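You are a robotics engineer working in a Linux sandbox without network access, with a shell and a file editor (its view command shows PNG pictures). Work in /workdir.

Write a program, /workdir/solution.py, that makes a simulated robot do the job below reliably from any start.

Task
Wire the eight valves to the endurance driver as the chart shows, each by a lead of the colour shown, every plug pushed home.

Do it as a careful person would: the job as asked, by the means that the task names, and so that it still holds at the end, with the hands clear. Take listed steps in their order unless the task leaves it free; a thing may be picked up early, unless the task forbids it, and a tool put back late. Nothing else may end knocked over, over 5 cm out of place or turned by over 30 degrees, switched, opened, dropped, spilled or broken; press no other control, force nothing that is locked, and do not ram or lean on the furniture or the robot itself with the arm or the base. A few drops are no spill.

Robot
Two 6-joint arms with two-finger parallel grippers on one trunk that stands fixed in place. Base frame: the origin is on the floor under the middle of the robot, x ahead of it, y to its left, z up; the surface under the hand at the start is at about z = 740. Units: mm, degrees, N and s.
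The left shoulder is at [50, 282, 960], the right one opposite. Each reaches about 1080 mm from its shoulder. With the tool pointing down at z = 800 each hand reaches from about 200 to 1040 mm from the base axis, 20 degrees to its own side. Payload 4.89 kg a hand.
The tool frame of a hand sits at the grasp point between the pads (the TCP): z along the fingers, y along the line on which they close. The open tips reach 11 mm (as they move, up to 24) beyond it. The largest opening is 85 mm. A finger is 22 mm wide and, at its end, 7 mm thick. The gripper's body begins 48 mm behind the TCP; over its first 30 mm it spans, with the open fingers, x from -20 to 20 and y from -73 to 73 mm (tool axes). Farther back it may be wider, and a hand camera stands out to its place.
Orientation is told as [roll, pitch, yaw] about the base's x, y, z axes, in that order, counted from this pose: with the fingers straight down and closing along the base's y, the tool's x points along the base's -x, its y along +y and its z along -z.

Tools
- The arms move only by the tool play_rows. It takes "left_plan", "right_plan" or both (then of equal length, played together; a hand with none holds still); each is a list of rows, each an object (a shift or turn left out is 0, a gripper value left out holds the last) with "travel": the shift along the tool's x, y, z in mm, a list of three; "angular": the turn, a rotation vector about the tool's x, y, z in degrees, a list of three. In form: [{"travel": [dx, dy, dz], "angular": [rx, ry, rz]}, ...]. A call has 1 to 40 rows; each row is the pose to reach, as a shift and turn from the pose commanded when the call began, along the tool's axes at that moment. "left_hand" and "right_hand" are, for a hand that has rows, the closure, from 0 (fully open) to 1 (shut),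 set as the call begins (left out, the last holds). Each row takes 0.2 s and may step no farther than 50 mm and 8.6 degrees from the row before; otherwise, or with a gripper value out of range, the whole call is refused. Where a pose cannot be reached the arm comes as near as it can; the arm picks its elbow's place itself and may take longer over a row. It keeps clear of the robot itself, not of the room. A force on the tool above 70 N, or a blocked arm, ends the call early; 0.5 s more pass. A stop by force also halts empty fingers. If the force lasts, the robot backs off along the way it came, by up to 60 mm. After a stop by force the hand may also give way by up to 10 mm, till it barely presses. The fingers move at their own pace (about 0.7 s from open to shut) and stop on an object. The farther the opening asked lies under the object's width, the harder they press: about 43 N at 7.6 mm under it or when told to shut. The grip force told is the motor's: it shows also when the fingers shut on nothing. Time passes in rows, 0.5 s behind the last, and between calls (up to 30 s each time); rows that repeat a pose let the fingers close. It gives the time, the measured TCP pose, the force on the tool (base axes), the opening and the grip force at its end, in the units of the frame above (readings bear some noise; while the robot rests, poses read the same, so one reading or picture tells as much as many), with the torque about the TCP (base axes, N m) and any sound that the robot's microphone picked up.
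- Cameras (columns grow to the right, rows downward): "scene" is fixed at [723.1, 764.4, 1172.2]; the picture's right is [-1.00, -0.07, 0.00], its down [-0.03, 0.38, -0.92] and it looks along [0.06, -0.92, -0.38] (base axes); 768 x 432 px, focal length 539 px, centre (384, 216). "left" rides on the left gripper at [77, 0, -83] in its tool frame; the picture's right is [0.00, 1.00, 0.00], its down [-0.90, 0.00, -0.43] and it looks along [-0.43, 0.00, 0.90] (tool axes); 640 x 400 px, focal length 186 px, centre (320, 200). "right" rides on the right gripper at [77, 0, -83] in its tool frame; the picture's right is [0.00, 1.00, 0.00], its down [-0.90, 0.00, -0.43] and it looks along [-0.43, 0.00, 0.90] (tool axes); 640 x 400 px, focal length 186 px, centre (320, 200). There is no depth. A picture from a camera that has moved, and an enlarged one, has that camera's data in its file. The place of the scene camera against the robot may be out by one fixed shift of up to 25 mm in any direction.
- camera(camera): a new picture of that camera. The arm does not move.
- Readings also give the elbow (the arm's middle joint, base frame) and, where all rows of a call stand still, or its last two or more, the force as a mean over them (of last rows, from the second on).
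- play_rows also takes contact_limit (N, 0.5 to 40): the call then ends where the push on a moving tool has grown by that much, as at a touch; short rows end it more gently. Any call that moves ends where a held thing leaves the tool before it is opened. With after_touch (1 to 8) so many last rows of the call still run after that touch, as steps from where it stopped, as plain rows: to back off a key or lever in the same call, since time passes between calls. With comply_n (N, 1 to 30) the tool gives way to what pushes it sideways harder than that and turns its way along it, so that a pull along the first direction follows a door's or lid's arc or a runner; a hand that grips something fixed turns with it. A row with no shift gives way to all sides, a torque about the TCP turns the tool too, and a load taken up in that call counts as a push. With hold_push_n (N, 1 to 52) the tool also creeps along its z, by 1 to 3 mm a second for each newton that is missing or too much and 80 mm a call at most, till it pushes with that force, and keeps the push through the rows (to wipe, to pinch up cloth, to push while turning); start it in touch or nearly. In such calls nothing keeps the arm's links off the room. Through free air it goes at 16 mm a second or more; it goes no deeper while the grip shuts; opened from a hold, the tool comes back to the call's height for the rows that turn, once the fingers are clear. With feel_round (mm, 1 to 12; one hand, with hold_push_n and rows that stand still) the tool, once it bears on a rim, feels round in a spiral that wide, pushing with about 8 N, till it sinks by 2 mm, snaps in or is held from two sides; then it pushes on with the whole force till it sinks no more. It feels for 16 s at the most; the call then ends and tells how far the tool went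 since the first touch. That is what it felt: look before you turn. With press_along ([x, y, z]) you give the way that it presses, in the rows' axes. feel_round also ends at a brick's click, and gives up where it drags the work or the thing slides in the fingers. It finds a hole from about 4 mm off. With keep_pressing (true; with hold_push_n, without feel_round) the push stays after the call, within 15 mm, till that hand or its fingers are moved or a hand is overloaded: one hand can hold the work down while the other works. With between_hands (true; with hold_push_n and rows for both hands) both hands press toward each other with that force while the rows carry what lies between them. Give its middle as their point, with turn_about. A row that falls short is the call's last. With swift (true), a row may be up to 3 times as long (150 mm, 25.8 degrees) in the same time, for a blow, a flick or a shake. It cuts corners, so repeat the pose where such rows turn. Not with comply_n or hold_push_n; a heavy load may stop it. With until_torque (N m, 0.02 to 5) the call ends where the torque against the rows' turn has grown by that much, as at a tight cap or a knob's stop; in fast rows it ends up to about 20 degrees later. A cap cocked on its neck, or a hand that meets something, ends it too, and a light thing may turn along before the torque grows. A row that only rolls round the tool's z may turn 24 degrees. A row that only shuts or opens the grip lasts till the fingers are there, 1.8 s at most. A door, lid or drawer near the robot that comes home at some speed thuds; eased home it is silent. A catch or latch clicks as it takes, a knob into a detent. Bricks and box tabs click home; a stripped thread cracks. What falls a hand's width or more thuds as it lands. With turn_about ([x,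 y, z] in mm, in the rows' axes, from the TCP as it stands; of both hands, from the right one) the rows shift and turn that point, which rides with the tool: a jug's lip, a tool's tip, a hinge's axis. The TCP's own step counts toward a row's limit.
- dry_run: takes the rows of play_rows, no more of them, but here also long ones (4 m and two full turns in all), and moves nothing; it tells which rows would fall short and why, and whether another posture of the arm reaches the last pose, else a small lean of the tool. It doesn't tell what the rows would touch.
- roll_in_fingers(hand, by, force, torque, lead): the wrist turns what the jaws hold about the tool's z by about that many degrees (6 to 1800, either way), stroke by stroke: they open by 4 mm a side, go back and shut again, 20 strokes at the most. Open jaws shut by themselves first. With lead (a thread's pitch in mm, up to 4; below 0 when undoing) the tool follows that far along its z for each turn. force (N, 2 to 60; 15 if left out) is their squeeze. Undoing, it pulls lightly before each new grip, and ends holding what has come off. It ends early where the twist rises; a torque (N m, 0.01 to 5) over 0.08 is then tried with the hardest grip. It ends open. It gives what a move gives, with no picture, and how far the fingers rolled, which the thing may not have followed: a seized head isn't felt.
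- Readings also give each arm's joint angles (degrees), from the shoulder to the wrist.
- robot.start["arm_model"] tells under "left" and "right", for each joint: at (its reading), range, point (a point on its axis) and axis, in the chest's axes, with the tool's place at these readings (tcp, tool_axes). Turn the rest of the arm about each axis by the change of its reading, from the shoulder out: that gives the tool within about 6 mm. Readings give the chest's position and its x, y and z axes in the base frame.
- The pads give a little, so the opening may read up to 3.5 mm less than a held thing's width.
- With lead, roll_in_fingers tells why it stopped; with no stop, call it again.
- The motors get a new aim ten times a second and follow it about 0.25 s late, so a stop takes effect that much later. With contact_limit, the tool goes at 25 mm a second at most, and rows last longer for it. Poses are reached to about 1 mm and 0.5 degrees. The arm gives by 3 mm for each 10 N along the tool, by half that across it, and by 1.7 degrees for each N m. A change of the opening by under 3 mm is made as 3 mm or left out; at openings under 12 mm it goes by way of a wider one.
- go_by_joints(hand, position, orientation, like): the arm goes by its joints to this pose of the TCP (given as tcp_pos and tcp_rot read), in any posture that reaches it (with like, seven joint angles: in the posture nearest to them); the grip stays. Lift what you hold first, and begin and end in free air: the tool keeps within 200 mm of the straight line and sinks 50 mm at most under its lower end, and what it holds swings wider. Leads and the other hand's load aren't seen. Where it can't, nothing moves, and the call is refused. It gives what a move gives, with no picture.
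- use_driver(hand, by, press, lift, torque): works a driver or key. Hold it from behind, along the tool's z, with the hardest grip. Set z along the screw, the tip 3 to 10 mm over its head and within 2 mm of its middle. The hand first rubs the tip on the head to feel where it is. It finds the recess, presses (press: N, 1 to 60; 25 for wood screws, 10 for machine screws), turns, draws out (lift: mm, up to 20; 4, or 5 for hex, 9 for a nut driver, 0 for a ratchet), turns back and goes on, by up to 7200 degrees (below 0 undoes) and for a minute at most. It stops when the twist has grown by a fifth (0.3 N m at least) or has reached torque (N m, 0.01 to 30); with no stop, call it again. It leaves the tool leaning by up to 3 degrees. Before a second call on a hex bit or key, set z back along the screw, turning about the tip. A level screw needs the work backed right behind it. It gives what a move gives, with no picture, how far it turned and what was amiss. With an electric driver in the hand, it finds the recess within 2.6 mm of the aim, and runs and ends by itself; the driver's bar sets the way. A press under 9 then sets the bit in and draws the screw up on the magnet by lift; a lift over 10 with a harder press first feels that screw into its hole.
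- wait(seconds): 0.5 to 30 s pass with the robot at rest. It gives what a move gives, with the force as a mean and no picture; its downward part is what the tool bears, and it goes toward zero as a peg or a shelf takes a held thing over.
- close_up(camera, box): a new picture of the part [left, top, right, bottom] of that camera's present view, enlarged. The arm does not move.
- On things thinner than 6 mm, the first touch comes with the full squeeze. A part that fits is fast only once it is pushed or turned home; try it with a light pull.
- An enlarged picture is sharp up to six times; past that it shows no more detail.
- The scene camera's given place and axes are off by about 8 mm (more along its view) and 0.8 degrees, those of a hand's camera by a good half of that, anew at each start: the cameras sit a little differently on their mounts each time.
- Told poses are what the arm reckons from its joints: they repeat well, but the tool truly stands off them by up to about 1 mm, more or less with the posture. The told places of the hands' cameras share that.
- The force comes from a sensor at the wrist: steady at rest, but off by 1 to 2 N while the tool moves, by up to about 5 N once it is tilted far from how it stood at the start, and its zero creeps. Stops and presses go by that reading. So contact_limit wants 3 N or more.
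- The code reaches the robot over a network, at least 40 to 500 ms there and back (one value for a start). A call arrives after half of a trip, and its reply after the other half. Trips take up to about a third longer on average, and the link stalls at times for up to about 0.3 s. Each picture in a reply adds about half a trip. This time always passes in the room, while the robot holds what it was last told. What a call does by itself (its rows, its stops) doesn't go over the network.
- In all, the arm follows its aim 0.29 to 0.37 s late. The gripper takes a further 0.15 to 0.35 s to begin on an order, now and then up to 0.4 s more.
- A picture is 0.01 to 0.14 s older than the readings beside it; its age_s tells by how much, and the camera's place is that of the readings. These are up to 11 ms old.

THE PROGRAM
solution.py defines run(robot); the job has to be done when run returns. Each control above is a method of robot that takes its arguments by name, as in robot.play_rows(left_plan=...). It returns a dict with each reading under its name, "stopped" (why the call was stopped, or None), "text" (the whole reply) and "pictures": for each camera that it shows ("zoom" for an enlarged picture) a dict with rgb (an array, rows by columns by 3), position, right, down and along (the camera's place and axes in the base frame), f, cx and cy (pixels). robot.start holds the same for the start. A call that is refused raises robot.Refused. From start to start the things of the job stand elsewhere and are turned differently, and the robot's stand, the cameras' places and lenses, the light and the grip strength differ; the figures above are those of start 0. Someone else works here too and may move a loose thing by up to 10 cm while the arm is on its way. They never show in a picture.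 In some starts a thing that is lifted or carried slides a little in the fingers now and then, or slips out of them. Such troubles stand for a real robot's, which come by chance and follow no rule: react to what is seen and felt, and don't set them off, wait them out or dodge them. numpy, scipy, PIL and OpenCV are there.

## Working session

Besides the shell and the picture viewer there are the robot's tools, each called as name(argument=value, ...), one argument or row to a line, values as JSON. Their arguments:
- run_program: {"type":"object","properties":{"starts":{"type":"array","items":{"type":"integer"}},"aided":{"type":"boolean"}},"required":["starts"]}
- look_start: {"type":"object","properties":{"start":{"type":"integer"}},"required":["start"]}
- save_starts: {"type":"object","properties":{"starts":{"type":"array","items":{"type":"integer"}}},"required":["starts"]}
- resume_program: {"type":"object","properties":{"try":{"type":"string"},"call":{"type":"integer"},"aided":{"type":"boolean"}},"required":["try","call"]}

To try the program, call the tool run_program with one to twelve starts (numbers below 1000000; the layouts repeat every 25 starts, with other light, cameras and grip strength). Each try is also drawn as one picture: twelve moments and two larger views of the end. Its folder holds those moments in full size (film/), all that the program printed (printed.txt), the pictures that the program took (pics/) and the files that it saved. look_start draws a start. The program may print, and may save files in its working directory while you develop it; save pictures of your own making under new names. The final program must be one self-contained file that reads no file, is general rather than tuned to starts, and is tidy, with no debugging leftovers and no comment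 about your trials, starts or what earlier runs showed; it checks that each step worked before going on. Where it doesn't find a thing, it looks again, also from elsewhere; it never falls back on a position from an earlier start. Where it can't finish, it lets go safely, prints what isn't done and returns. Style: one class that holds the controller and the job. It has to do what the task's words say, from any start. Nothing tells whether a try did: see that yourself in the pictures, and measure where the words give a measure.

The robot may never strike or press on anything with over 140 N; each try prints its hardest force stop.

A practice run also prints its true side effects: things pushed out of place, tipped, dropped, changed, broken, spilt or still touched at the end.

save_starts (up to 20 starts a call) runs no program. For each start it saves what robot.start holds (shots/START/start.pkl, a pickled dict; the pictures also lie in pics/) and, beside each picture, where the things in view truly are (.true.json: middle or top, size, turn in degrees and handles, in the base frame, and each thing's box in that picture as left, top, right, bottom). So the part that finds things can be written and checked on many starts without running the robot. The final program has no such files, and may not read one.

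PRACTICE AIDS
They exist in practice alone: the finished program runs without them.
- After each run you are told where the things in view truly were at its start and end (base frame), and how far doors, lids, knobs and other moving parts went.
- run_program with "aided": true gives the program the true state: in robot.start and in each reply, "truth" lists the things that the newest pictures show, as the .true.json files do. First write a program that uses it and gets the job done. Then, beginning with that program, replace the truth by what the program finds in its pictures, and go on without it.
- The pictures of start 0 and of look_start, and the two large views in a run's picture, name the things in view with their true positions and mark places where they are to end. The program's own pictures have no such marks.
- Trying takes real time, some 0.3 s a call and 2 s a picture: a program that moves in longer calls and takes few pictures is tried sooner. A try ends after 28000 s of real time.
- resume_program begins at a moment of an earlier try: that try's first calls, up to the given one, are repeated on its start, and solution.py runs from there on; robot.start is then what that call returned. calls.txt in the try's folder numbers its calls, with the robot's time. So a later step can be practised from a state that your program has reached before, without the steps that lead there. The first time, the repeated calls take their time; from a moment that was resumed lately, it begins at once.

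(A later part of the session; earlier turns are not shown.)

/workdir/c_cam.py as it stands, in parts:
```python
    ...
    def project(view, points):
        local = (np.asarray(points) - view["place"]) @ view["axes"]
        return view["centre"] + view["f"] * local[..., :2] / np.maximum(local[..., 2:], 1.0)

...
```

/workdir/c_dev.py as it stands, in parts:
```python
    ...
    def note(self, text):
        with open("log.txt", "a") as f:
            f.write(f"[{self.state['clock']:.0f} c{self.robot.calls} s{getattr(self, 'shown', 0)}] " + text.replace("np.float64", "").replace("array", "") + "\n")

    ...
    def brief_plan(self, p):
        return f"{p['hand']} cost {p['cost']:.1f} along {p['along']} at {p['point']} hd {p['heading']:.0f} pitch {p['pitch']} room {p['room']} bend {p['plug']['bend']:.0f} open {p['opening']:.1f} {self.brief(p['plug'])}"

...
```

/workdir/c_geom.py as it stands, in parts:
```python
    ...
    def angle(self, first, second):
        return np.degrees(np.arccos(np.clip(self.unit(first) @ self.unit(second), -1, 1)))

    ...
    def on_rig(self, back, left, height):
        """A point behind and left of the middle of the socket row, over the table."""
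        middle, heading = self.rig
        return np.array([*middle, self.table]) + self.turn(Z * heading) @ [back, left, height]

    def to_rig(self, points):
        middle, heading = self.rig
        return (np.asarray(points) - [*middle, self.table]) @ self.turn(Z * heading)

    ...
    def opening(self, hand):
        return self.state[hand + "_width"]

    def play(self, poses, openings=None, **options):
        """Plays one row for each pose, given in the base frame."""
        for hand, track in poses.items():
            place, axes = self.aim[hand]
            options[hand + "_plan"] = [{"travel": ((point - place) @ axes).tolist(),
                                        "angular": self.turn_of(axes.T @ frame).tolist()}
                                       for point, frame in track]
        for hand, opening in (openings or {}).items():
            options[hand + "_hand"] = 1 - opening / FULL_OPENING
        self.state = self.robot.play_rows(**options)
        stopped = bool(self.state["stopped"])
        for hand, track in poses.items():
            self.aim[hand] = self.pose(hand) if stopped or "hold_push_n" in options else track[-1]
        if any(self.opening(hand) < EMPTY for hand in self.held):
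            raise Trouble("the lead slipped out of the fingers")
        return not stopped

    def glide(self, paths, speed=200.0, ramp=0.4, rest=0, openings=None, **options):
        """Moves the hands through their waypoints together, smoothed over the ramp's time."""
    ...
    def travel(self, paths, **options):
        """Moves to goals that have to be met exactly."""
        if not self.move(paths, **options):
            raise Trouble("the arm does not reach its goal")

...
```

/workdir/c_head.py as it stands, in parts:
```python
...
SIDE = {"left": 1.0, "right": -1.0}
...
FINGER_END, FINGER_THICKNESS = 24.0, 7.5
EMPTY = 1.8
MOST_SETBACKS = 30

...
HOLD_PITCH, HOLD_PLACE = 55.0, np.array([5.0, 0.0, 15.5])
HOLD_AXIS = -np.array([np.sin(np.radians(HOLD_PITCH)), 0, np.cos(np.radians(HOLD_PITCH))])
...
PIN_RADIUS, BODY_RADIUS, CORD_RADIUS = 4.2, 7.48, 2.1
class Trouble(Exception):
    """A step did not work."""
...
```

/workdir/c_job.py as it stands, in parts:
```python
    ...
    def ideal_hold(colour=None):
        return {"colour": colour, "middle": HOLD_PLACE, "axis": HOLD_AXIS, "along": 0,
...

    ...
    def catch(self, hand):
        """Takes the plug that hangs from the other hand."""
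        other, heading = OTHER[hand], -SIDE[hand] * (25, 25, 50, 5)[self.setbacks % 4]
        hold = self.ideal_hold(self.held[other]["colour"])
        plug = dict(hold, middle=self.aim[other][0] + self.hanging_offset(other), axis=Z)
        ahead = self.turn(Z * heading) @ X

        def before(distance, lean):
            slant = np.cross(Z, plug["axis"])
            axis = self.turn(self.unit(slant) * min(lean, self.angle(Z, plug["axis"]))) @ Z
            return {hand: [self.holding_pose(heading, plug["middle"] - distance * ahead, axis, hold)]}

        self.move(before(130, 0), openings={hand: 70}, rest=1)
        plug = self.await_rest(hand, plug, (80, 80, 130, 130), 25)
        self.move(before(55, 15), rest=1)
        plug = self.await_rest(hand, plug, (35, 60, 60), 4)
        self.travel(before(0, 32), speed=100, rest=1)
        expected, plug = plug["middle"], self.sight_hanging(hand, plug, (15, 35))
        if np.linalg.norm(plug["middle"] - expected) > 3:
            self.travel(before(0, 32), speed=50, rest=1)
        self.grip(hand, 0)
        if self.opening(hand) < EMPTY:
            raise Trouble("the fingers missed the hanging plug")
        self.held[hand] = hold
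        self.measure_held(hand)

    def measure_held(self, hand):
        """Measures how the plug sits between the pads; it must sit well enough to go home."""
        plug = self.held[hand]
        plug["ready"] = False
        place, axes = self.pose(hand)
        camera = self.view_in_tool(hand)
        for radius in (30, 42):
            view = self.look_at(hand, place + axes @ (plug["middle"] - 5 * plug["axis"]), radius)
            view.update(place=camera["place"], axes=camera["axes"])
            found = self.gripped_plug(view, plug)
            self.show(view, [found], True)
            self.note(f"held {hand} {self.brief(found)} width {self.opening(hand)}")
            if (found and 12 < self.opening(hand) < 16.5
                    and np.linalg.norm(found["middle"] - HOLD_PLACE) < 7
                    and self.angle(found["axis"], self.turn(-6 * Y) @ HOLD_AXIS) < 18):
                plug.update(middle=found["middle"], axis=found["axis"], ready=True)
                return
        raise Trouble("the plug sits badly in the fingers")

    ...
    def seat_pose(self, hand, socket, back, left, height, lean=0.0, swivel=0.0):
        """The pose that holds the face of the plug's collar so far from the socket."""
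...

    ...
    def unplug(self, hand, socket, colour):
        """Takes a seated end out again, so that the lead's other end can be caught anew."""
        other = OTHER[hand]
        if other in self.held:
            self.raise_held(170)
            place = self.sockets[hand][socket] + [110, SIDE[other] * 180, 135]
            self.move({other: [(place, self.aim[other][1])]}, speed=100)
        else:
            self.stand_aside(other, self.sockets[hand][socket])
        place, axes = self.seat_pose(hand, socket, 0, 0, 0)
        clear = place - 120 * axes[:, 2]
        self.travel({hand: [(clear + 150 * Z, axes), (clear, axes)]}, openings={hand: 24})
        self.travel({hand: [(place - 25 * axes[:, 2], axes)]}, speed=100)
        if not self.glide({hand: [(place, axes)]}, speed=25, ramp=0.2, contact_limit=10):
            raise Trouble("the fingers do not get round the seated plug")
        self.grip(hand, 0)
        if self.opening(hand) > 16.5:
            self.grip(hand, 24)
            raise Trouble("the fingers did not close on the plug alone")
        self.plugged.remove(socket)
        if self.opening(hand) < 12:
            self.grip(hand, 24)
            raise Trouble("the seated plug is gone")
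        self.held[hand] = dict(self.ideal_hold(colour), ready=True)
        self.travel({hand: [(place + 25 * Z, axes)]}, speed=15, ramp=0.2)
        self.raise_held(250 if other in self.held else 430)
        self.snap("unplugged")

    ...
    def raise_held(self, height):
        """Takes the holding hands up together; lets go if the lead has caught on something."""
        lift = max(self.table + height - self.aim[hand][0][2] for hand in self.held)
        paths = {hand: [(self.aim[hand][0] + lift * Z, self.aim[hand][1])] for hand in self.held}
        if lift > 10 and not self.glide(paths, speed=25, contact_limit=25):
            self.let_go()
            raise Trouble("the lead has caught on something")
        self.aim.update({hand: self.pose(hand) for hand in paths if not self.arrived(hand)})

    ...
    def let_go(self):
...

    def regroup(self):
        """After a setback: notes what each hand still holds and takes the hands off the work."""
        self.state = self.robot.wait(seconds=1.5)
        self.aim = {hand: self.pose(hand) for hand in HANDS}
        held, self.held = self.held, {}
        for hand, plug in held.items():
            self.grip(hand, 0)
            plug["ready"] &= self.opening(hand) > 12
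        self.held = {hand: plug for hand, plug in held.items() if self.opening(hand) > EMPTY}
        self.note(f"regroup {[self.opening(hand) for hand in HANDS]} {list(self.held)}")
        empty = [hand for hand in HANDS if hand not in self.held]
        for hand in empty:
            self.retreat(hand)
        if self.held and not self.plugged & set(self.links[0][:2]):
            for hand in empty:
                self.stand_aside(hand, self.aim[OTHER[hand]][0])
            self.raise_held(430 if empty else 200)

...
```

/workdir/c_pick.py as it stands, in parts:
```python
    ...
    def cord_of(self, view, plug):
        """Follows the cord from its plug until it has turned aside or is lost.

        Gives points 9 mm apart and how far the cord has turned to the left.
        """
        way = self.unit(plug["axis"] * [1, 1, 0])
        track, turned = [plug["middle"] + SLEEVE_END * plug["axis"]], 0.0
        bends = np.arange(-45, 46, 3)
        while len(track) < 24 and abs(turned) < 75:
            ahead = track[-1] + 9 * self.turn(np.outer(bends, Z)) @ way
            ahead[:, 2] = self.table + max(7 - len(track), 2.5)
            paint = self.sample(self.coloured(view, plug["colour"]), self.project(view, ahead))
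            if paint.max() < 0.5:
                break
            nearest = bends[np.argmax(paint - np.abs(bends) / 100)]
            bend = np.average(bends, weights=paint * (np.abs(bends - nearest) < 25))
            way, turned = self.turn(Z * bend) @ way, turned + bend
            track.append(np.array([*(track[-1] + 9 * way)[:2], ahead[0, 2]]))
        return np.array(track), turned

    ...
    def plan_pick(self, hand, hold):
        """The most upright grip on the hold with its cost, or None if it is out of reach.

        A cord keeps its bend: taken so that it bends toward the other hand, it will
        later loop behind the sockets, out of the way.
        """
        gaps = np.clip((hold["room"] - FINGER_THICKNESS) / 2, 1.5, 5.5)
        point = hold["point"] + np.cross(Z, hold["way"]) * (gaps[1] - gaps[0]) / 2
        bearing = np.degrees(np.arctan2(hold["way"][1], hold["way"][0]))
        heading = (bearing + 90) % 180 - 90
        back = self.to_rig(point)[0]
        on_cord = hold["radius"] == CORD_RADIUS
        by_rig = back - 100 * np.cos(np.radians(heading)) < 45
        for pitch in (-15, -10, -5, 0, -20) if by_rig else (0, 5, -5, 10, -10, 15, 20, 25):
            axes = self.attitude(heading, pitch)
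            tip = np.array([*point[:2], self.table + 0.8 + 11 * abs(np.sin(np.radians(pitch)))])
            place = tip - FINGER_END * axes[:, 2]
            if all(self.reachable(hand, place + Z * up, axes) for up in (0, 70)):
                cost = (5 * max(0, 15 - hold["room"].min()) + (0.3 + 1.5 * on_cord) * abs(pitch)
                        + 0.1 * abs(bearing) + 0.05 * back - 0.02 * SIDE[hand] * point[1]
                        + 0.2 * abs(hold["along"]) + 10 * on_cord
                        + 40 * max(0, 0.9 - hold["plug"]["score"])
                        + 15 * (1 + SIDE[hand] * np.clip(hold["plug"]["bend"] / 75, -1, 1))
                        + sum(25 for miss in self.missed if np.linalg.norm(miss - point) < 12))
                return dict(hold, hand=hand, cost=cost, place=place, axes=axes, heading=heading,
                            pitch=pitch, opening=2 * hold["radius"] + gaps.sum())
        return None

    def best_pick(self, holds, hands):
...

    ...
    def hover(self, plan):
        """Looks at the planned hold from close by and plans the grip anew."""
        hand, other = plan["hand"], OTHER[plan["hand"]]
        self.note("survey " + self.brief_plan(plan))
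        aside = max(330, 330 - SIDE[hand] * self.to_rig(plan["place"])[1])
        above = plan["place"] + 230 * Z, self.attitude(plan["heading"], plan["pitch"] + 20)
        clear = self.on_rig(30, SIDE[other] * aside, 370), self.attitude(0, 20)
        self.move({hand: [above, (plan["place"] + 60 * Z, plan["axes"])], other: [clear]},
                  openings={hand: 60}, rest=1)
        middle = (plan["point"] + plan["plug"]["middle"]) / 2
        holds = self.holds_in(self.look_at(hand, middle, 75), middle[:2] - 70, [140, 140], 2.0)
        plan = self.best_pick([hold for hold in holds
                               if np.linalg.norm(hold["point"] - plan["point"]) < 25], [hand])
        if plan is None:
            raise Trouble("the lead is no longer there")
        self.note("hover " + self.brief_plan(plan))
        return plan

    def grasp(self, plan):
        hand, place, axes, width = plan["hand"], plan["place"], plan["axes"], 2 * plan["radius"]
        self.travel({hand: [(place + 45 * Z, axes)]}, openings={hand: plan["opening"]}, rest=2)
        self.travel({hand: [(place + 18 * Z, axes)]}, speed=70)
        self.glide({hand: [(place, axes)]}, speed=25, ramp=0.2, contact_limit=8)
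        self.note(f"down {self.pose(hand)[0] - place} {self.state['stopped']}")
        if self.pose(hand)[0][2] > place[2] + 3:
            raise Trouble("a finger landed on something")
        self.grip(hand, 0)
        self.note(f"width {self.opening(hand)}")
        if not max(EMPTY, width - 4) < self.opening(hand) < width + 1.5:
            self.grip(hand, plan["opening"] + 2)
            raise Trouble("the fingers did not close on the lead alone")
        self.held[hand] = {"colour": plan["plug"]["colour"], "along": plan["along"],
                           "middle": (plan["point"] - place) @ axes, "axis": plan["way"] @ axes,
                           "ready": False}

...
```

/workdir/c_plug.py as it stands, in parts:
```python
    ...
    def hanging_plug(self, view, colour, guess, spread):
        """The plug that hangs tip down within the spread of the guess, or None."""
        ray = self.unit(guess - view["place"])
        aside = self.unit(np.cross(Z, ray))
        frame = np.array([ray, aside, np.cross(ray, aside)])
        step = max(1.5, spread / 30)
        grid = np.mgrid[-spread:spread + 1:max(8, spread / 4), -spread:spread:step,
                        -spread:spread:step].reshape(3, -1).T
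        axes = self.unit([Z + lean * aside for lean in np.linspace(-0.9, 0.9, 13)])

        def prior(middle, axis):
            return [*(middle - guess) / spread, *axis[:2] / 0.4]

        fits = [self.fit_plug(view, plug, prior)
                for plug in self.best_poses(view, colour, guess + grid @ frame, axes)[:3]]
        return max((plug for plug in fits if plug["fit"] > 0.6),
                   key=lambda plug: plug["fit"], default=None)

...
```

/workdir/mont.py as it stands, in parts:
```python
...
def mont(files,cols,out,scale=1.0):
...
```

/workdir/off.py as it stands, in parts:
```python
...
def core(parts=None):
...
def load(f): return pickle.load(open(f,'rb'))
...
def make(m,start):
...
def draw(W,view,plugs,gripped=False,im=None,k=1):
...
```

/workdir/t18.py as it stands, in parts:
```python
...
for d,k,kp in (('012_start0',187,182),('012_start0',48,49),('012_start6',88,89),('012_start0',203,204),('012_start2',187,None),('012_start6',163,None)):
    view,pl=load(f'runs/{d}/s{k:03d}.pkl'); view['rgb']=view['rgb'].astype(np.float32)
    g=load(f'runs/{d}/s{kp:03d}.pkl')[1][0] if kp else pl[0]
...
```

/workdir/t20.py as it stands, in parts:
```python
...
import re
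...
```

View /workdir/v/a.png

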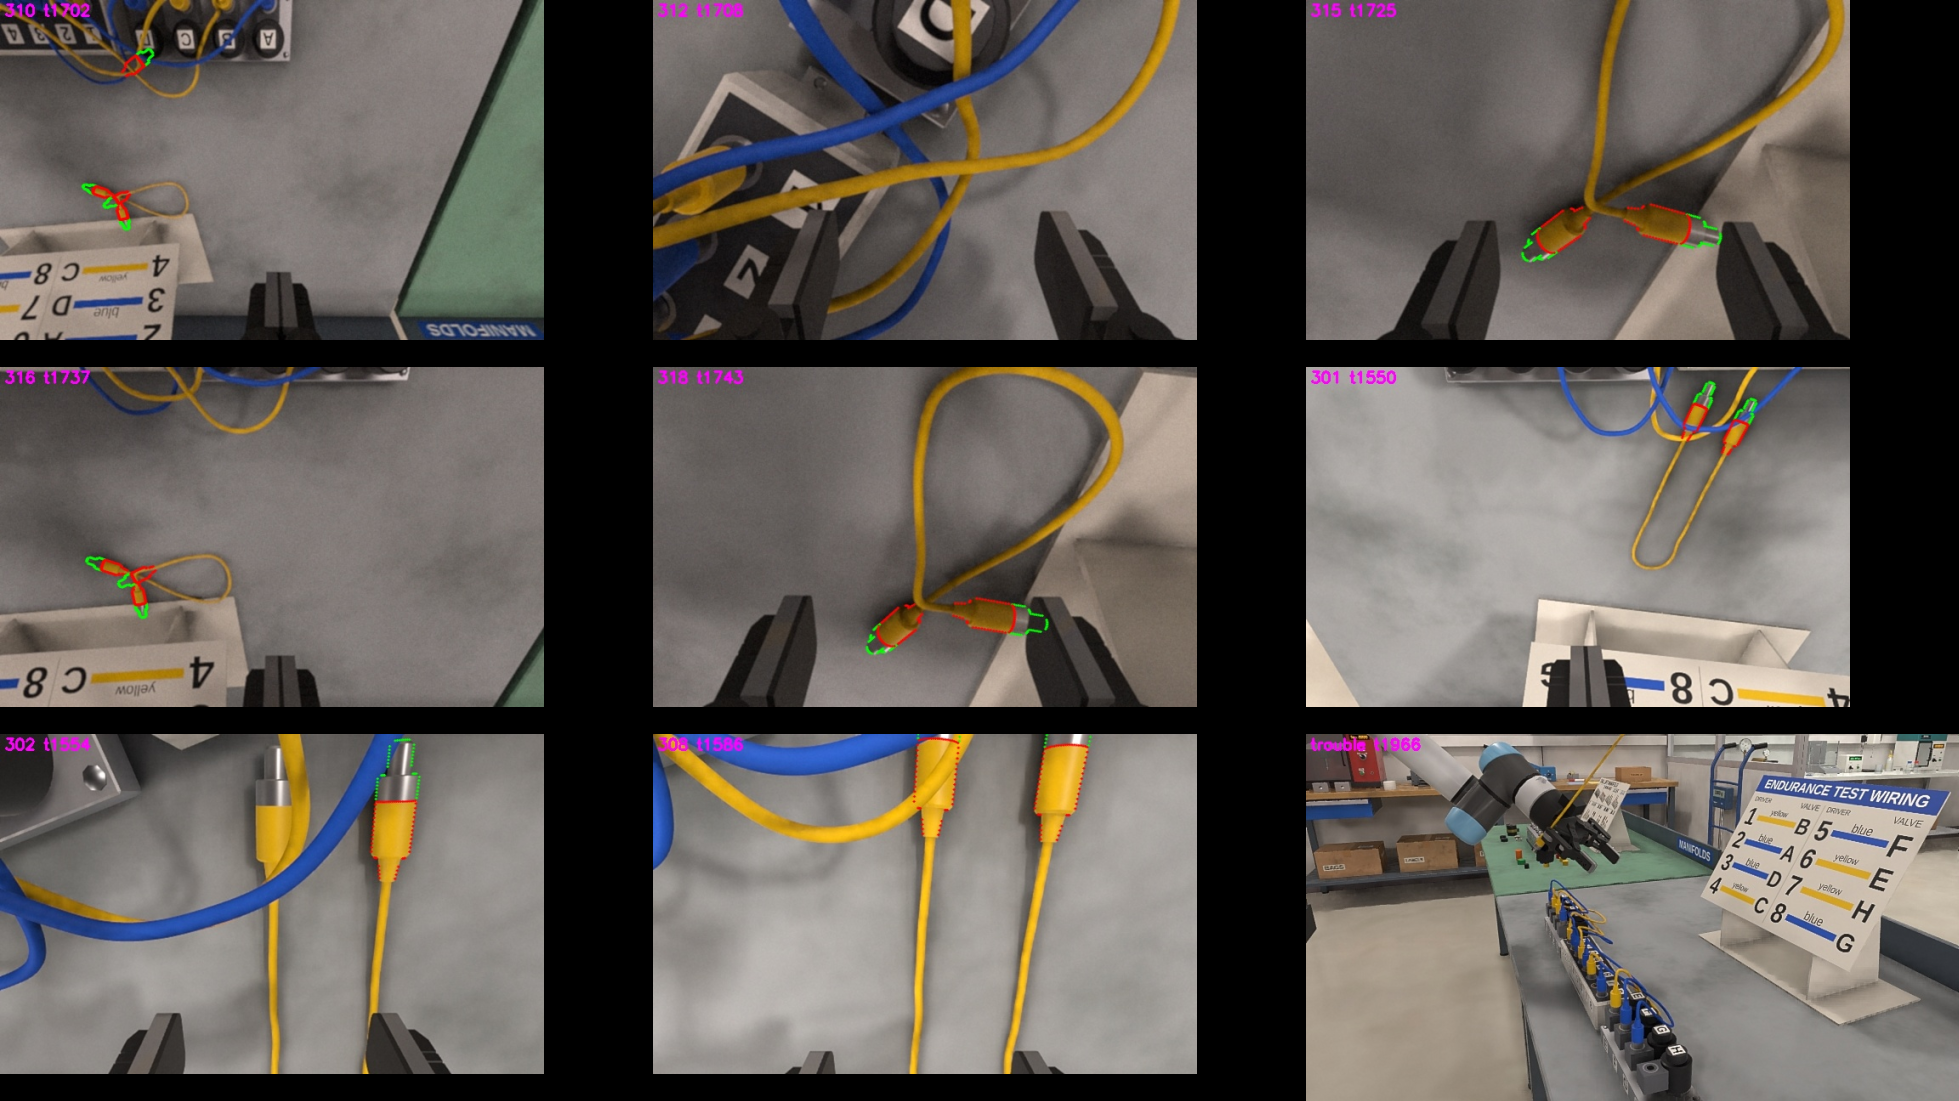

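```bash
cd /workdir && cat > sub.py <<'E'
def sub(f,*pairs):
    s=open(f).read()
    for a,b in pairs:
        assert s.count(a)==1,(f,a,s.count(a))
        s=s.replace(a,b)
    open(f,'w').write(s)
E
python - <<'E'
from sub import sub
sub('c_head.py',("EMPTY = 1.8\n","CORD_GRIP, PLUG_GRIP, WIDEST_GRIP = 1.8, 12.0, 16.5\n"))
sub('c_geom.py',('''        if any(self.opening(hand) < EMPTY for hand in self.held):
''','''        if any(self.opening(hand) < (PLUG_GRIP if plug["ready"] else CORD_GRIP)
               for hand, plug in self.held.items()):
'''))
sub('c_plug.py',("for lean in np.linspace(-0.9, 0.9, 13)])","for lean in np.tan(np.radians(np.arange(-63, 64, 7)))])"))
sub('c_pick.py',
("max(EMPTY, width - 4)","max(CORD_GRIP, width - 4)"),
('''        bends = np.arange(-45, 46, 3)
        while len(track) < 24 and abs(turned) < 75:
''','''        while len(track) < 24 and (abs(turned) < 75 or len(track) < 10):
            bends = np.arange(-45, 46, 3) * (1.8 if len(track) < 3 else 1)
'''),
('''                        + 40 * max(0, 0.9 - hold["plug"]["score"])
                        + 15 * (1 + SIDE[hand] * np.clip(hold["plug"]["bend"] / 75, -1, 1))
''','''                        + 40 * max(0, 0.9 - plug["score"]) + 200 * max(0, 0.55 - plug["fit"])
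                        + 15 * (1 + SIDE[hand] * np.clip(plug["bend"] / 75, -1, 1))
'''),
('''        on_cord = hold["radius"] == CORD_RADIUS
''','''        plug, on_cord = hold["plug"], hold["radius"] == CORD_RADIUS
'''),
('''        plan = self.best_pick([hold for hold in holds
                               if np.linalg.norm(hold["point"] - plan["point"]) < 25], [hand])
        if plan is None:
            raise Trouble("the lead is no longer there")
        self.note("hover " + self.brief_plan(plan))
        return plan
''','''        for radius in (25, 70):
            anew = self.best_pick([hold for hold in holds
                                   if np.linalg.norm(hold["point"] - plan["point"]) < radius], [hand])
            if anew:
                self.note("hover " + self.brief_plan(anew))
                return anew
        raise Trouble("the lead is no longer there")
'''))
sub('c_job.py',
('''        self.travel(before(0, 32), speed=100, rest=1)
''','''        lean = np.clip(self.angle(Z, plug["axis"]) - 12, 32, 50)
        self.travel(before(0, lean), speed=100, rest=1)
'''),
("self.travel(before(0, 32), speed=50","self.travel(before(0, lean), speed=50"),
("        if self.opening(hand) < EMPTY:\n","        if self.opening(hand) < CORD_GRIP:\n"),
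("found and 12 < self.opening(hand) < 16.5","found and PLUG_GRIP < self.opening(hand) < WIDEST_GRIP"),
("if self.opening(hand) > 16.5:","if self.opening(hand) > WIDEST_GRIP:"),
("if self.opening(hand) < 12:","if self.opening(hand) < PLUG_GRIP:"),
('''&= self.opening(hand) > 12''','''&= self.opening(hand) > PLUG_GRIP'''),
("if self.opening(hand) > EMPTY}","if self.opening(hand) > CORD_GRIP}"),
('''        place, axes = self.seat_pose(hand, socket, 0, 0, 0)
''','''        height, swivel = ((0, 0), (0, 0), (4, -12), (0, 12), (4, 0))[self.setbacks % 5]
        place, axes = self.seat_pose(hand, socket, 0, 0, height, swivel=SIDE[hand] * swivel)
'''),
('''        self.held[hand] = dict(self.ideal_hold(colour), ready=True)
''','''        self.held[hand] = dict(self.ideal_hold(colour), middle=HOLD_PLACE - height * HOLD_AXIS,
                               ready=True)
'''),
('''        """Takes the holding hands up together; lets go if the lead has caught on something."""
''','''        """Takes the holding hands up together; a lead that has caught is left behind the rig."""
'''),
('''            self.let_go()
            raise Trouble("the lead has caught''','''            self.glide({hand: [(self.on_rig(150, self.to_rig(place)[1], 170), axes)]
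                        for hand, (place, axes) in self.aim.items() if hand in self.held},
                       speed=25, contact_limit=25)
            self.let_go()
            raise Trouble("the lead has caught'''))
E
grep -n EMPTY c_*.py; ./mk.sh; python t20.py; cat > t23.py <<'E'
from off import *
m=core(); ims=[]
for d,k in (('018_start21',315),('018_start21',318),('018_start21',316),('018_start4',301),('017_start14',3),('017_start14',4)):
    W=make(m,int(d.split('start')[1]))
    view,plugs=load(f'runs/{d}/s{k:03d}.pkl'); view['rgb']=view['rgb'].astype(np.float32)
    im=draw(W,view,[])
    for p in plugs:
        tr,t=W.cord_of(view,p)
        for q in W.project(view,tr): cv2.circle(im,tuple(int(v) for v in q),2,(0,0,255) if t>0 else (0,255,0),-1)
        cv2.putText(im,f'{t:.0f}',tuple(int(v) for v in W.project(view,p['middle']-40*p['axis'])),0,0.45,(255,255,255),1)
    ims.append(im)
mont(ims,3,'v/a.png',0.8)
E
python t23.py
```

```text
(no output)
```

View /workdir/v/a.png

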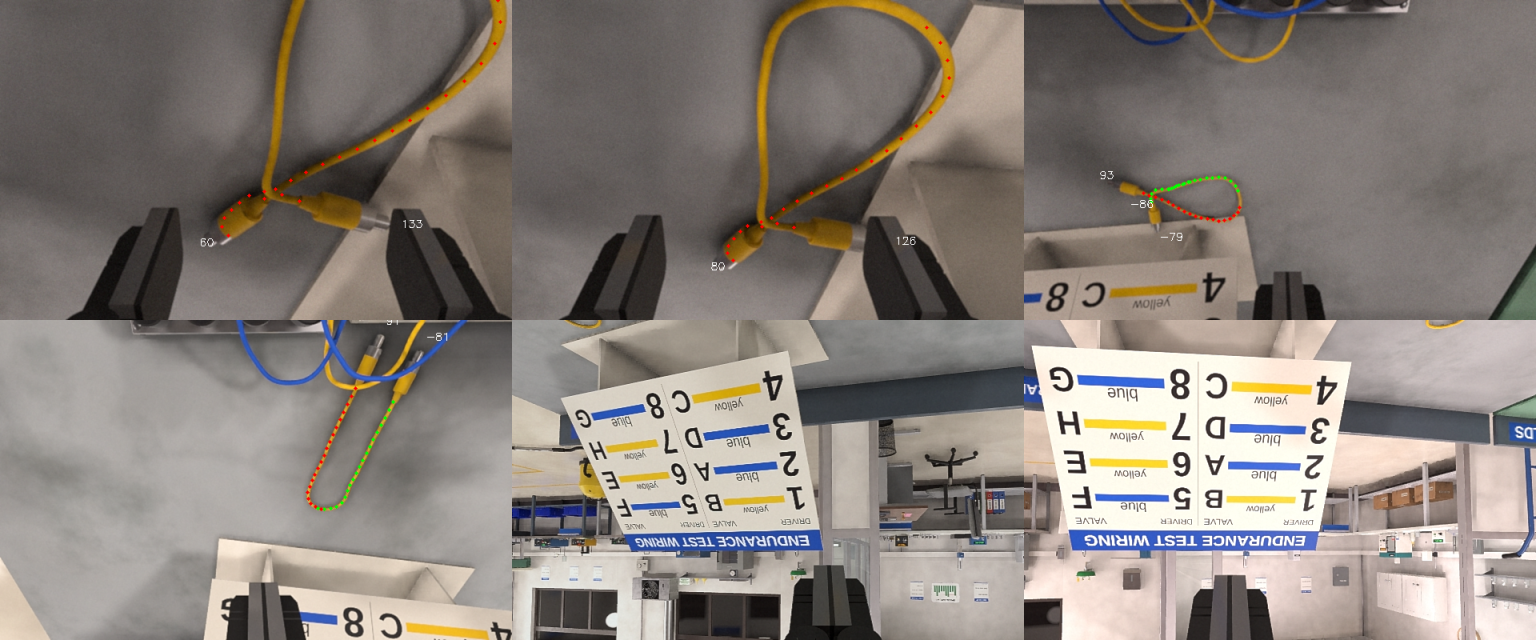

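```bash
cd /workdir && ls && cat mk.sh && wc -l c_*.py solution.py
```

```text
body.py
c_cam.py
c_chart.py
c_dev.py
c_exp.py
c_geom.py
c_head.py
c_job.py
c_pick.py
c_plug.py
c_rig.py
c_run.py
c_setup.py
devlib.py
kin.py
mk.sh
mont.py
off.py
old3
parts
pics
pk.py
resume.txt
runs
shots
solution.py
start0
sub.py
t1.py
t10.py
t11.py
t12.py
t13.py
t14.py
t15.py
t16.py
t17.py
t18.py
t19.py
t2.py
t20.py
t21.py
t22.py
t23.py
t3.py
t4.py
t5.py
t6.py
t7.py
t8.py
t9.py
v
#!/bin/sh
cd /workdir; for p in $(cat parts) dev ${1:-run}; do cat c_$p.py; done > solution.py; python -c "import solution"
    83 c_cam.py
    95 c_chart.py
    79 c_dev.py
    64 c_exp.py
   130 c_geom.py
    66 c_head.py
   409 c_job.py
   176 c_pick.py
   199 c_plug.py
   108 c_rig.py
     5 c_run.py
    44 c_setup.py
  1394 solution.py
  2852 total
```

```bash
cd /workdir && cat c_head.py c_geom.py c_cam.py
```

```text
"""Wires eight valves to the endurance driver as the chart shows.

Each lead is lifted by one end until it hangs free. The two hands then take its
plugs out of the air, tips down, and push them into the charted sockets.
Lengths are in mm, angles in degrees, forces in N.
"""
import cv2
import numpy as np
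from scipy.ndimage import map_coordinates
from scipy.optimize import least_squares, linear_sum_assignment
from scipy.spatial.transform import Rotation

HANDS = ("left", "right")
SIDE = {"left": 1.0, "right": -1.0}
OTHER = {"left": "right", "right": "left"}
COLOURS = ("yellow", "blue")
X, Y, Z = np.eye(3)
TOOL_DOWN = np.diag([-1.0, 1.0, -1.0])
TABLE_HEIGHT = 740.0
FULL_OPENING = 85.0
FINGER_END, FINGER_THICKNESS = 24.0, 7.5
CORD_GRIP, PLUG_GRIP, WIDEST_GRIP = 1.8, 12.0, 16.5
MOST_SETBACKS = 30

# A plug is held tip down at this place and along this axis of the tool, pitched by HOLD_PITCH.
HOLD_PITCH, HOLD_PLACE = 55.0, np.array([5.0, 0.0, 15.5])
HOLD_AXIS = -np.array([np.sin(np.radians(HOLD_PITCH)), 0, np.cos(np.radians(HOLD_PITCH))])
CATCH_HEIGHT, CARRY_LEAN = 300.0, 30.0

# The row of sockets from left to right: place along the row and height over the table.
ROW_PLACES = np.array([324, 278, 232, 186, 112, 80, 48, 16,
                       -16, -48, -80, -112, -186, -232, -278, -324.0])
ROW_HEIGHTS = np.array([65.5] * 4 + [52.5] * 8 + [65.5] * 4)
LABEL_DEPTHS = np.array([33.0] * 4 + [27.0] * 8 + [33.0] * 4)
LABEL_HEIGHTS = np.array([84.0] * 4 + [52.5] * 8 + [84.0] * 4)
DRIVER = tuple(range(4, 12))
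VALVES = (0, 1, 2, 3, 12, 13, 14, 15)

# A plug along its axis, counted from the middle of its coloured body toward the cord.
PIN_END, COLLAR_END, BODY_FRONT, BODY_REAR, SLEEVE_END = -30.7, -19.6, -10.5, 10.4, 20.4
PIN_RADIUS, BODY_RADIUS, CORD_RADIUS = 4.2, 7.48, 2.1


class Trouble(Exception):
    """A step did not work."""


class Wiring:
    """The controller and the job."""

    def __init__(self, robot):
        self.robot = robot
        self.start = self.state = robot.start
        self.aim = {hand: self.pose(hand) for hand in HANDS}
        self.mount = {hand: self.told_mount(hand) for hand in HANDS}
        self.mount_error = {}
        self.table = TABLE_HEIGHT
        self.rig = None
        self.sockets = {}
        self.held = {}
        self.plugged = set()
        self.links, self.wired = [], []
        self.inspected = True
        self.missed = []
        self.setbacks = 0

    # Geometry

    @staticmethod
    def unit(vector):
        vector = np.asarray(vector, float)
        return vector / np.maximum(np.linalg.norm(vector, axis=-1, keepdims=True), 1e-9)

    @staticmethod
    def turn(rotation_vector):
        return Rotation.from_rotvec(rotation_vector, degrees=True).as_matrix()

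    @staticmethod
    def turn_of(matrix):
        return Rotation.from_matrix(matrix).as_rotvec(degrees=True)

    def angle(self, first, second):
        return np.degrees(np.arccos(np.clip(self.unit(first) @ self.unit(second), -1, 1)))

    def attitude(self, heading, pitch):
        """Tool axes with the fingers pitched from straight down toward the heading."""
        return self.turn(Z * heading) @ self.turn(-Y * pitch) @ TOOL_DOWN

    def on_rig(self, back, left, height):
        """A point behind and left of the middle of the socket row, over the table."""
        middle, heading = self.rig
        return np.array([*middle, self.table]) + self.turn(Z * heading) @ [back, left, height]

    def to_rig(self, points):
        middle, heading = self.rig
        return (np.asarray(points) - [*middle, self.table]) @ self.turn(Z * heading)

    def reachable(self, hand, place, axes):
        """Whether the arm takes this pose, elbow bent and last joint within its range."""
        model = self.start["arm_model"][hand]
        base, shoulder, _, elbow, knuckle, wrist, flange = np.array(model["point"])
        hinge, spindle = np.array(model["axis"])[[1, 5]]
        span = sum(np.linalg.norm(np.cross(link, hinge))
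                   for link in (elbow - shoulder, knuckle - elbow))
        reach = (place - axes[:, 2] * np.linalg.norm(np.cross(model["tcp"] - wrist, spindle))
                 - base - self.start["chest position"])
        swing = (np.arctan2(reach[1], reach[0])
                 + np.arcsin((base - wrist) @ hinge / np.hypot(*reach[:2])))
        hinge = np.array([-np.sin(swing), np.cos(swing), 0])
        link = np.cross(axes[:, 2], hinge)
        if np.linalg.norm(link) < 0.3:
            return False
        reach = reach - self.unit(link) * abs((flange - wrist) @ spindle)
        return (np.linalg.norm(np.cross(reach, hinge)) < span - 15
                and self.angle(link, -axes[:, 0]) < 168)

    def within_reach(self, hand, poses):
        """The first of the poses that the arm takes, else the last."""
        return next((pose for pose in poses if self.reachable(hand, *pose)), poses[-1])

    # Motion

    def pose(self, hand):
        turn = Rotation.from_euler("xyz", self.state[hand + "_tcp_rot"], degrees=True)
        return np.array(self.state[hand + "_tcp_pos"], float), turn.as_matrix() @ TOOL_DOWN

    def force(self, hand):
        return np.array(self.state[hand + "_force"], float)

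    def opening(self, hand):
        return self.state[hand + "_width"]

    def play(self, poses, openings=None, **options):
        """Plays one row for each pose, given in the base frame."""
        for hand, track in poses.items():
            place, axes = self.aim[hand]
            options[hand + "_plan"] = [{"travel": ((point - place) @ axes).tolist(),
                                        "angular": self.turn_of(axes.T @ frame).tolist()}
                                       for point, frame in track]
        for hand, opening in (openings or {}).items():
            options[hand + "_hand"] = 1 - opening / FULL_OPENING
        self.state = self.robot.play_rows(**options)
        stopped = bool(self.state["stopped"])
        for hand, track in poses.items():
            self.aim[hand] = self.pose(hand) if stopped or "hold_push_n" in options else track[-1]
        if any(self.opening(hand) < (PLUG_GRIP if plug["ready"] else CORD_GRIP)
               for hand, plug in self.held.items()):
            raise Trouble("the lead slipped out of the fingers")
        return not stopped

    def glide(self, paths, speed=200.0, ramp=0.4, rest=0, openings=None, **options):
        """Moves the hands through their waypoints together, smoothed over the ramp's time."""
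        legs = max(len(path) for path in paths.values())
        ways = {hand: np.array([[*place, *self.turn_of(self.aim[hand][1].T @ axes)]
                                for place, axes in [self.aim[hand], *path]
                                + path[-1:] * (legs - len(path))])
                for hand, path in paths.items()}
        steps = np.diff(list(ways.values()), axis=1)
        times = np.cumsum([0, *np.maximum(np.linalg.norm(steps[..., :3], axis=2) / speed,
                                          np.linalg.norm(steps[..., 3:], axis=2) / 42).max(0)])
        count, window = max(1, int(np.ceil(times[-1] / 0.2))), max(1, round(ramp / 0.2))
        moments = np.arange(2 - window, count + window + rest) * times[-1] / count
        tracks = {}
        for hand, way in ways.items():
            rows = np.array([np.convolve(np.interp(moments, times, values),
                                         np.ones(window) / window, "valid") for values in way.T]).T
            tracks[hand] = [(row[:3], self.aim[hand][1] @ self.turn(row[3:])) for row in rows]
        return all(self.play({hand: track[row:row + 40] for hand, track in tracks.items()},
                             openings, **options) for row in range(0, len(rows), 40))

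    def move(self, paths, **options):
        """Moves through free air as far as the arms reach; tells whether the hands arrived."""
        for _ in range(3):
            if not self.glide(paths, **options):
                raise Trouble("the arm was stopped on its way: " + str(self.state["stopped"]))
            paths = {hand: path[-1:] for hand, path in paths.items() if not self.arrived(hand)}
            if not paths:
                return True
            self.note(f"SHORT {[(hand, self.pose(hand)[0], paths[hand][0][0]) for hand in paths]}")
            options["openings"] = None
            self.aim.update({hand: self.pose(hand) for hand in paths})
        return False

    def travel(self, paths, **options):
        """Moves to goals that have to be met exactly."""
        if not self.move(paths, **options):
            raise Trouble("the arm does not reach its goal")

    def arrived(self, hand):
        (place, axes), (goal, frame) = self.pose(hand), self.aim[hand]
        return (np.linalg.norm(place - goal) < 3.5
                and np.linalg.norm(self.turn_of(axes.T @ frame)) < 2)

    def grip(self, hand, opening):
        self.play({hand: [self.aim[hand]]}, {hand: opening})

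    # Cameras

    def told_mount(self, hand):
        picture = self.start["pictures"][hand]
        place, axes = self.pose(hand)
        frame = np.stack([picture[key] for key in ("right", "down", "along")], 1)
        return (picture["position"] - place) @ axes, axes.T @ frame

    def remounted(self, view, error):
        """The view with the camera shifted and turned on its mount."""
        return dict(view, place=view["place"] + view["axes"] @ error[:3],
                    axes=view["axes"] @ self.turn(error[3:]))

    def view_of(self, hand, picture):
        view = {"rgb": picture["rgb"].astype(np.float32), "f": picture["f"],
                "centre": np.array([picture["cx"], picture["cy"]]) - 0.5,
                "place": np.array(picture["position"], float),
                "axes": np.stack([picture[key] for key in ("right", "down", "along")], 1)}
        return self.remounted(view, self.mount_error[hand])

    def view_in_tool(self, hand):
        """The hand's camera in the frame of its tool."""
        view = self.view_of(hand, self.start["pictures"][hand])
        view["place"], view["axes"] = self.mount[hand]
        return self.remounted(view, self.mount_error[hand])

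    def look(self, hand):
        return self.view_of(hand, self.robot.camera(camera=hand)["pictures"][hand])

    def look_at(self, hand, point, radius):
        """An enlarged picture of a ball about the point."""
        place, axes = self.pose(hand)
        camera = self.view_in_tool(hand)
        local = (point - place) @ axes
        depth = max((local - camera["place"]) @ camera["axes"][:, 2], 30)
        return self.enlarge(hand, self.project(camera, local), camera["f"] * radius / depth)

    def enlarge(self, hand, pixel, half_height):
        size = np.array(self.start["pictures"][hand]["rgb"].shape[1::-1])
        half = size / 2 * np.clip(2 * half_height / size[1], 1 / 6, 0.98)
        middle = np.clip(pixel, half, size - half)
        box = np.round([*(middle - half), *(middle + half)]).astype(int).tolist()
        return self.view_of(hand, self.robot.close_up(camera=hand, box=box)["pictures"]["zoom"])

    @staticmethod
    def project(view, points):
        local = (np.asarray(points) - view["place"]) @ view["axes"]
        return view["centre"] + view["f"] * local[..., :2] / np.maximum(local[..., 2:], 1.0)

    @staticmethod
    def in_picture(view, pixels):
        return np.all((pixels >= 1) & (pixels <= np.array(view["rgb"].shape[1::-1]) - 2), axis=-1)

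    @staticmethod
    def sample(image, pixels):
        return map_coordinates(image, [pixels[..., 1], pixels[..., 0]], order=1, mode="nearest")

    def flatten(self, view, image, middle, first, second):
        """The image on a plane through the middle; first and second are its rows and columns."""
        pixels = self.project(view, middle + first[:, None] + second[None]).astype(np.float32)
        return cv2.remap(image, pixels[..., 0], pixels[..., 1], cv2.INTER_CUBIC)

    @staticmethod
    def grey(view):
        if "grey" not in view:
            view["grey"] = view["rgb"].mean(2)
        return view["grey"]

    @staticmethod
    def tint(view, colour):
        """How strongly each pixel has the colour: 0 for grey, about 0.7 for a lead."""
        if colour not in view:
            red, green, blue = cv2.split(cv2.GaussianBlur(view["rgb"], (0, 0), 0.6))
            if colour == "yellow":
                view[colour] = (np.minimum(red, 1.35 * green) - blue) / (red + 12)
            else:
                view[colour] = (blue - np.maximum(red, 0.6 * green)) / (blue + 12)
        return view[colour]

    def coloured(self, view, colour):
        """Near 1 where a pixel has the colour of a lead, 0 elsewhere."""
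        return np.clip((self.tint(view, colour) - 0.25) / 0.22, 0, 1)
```

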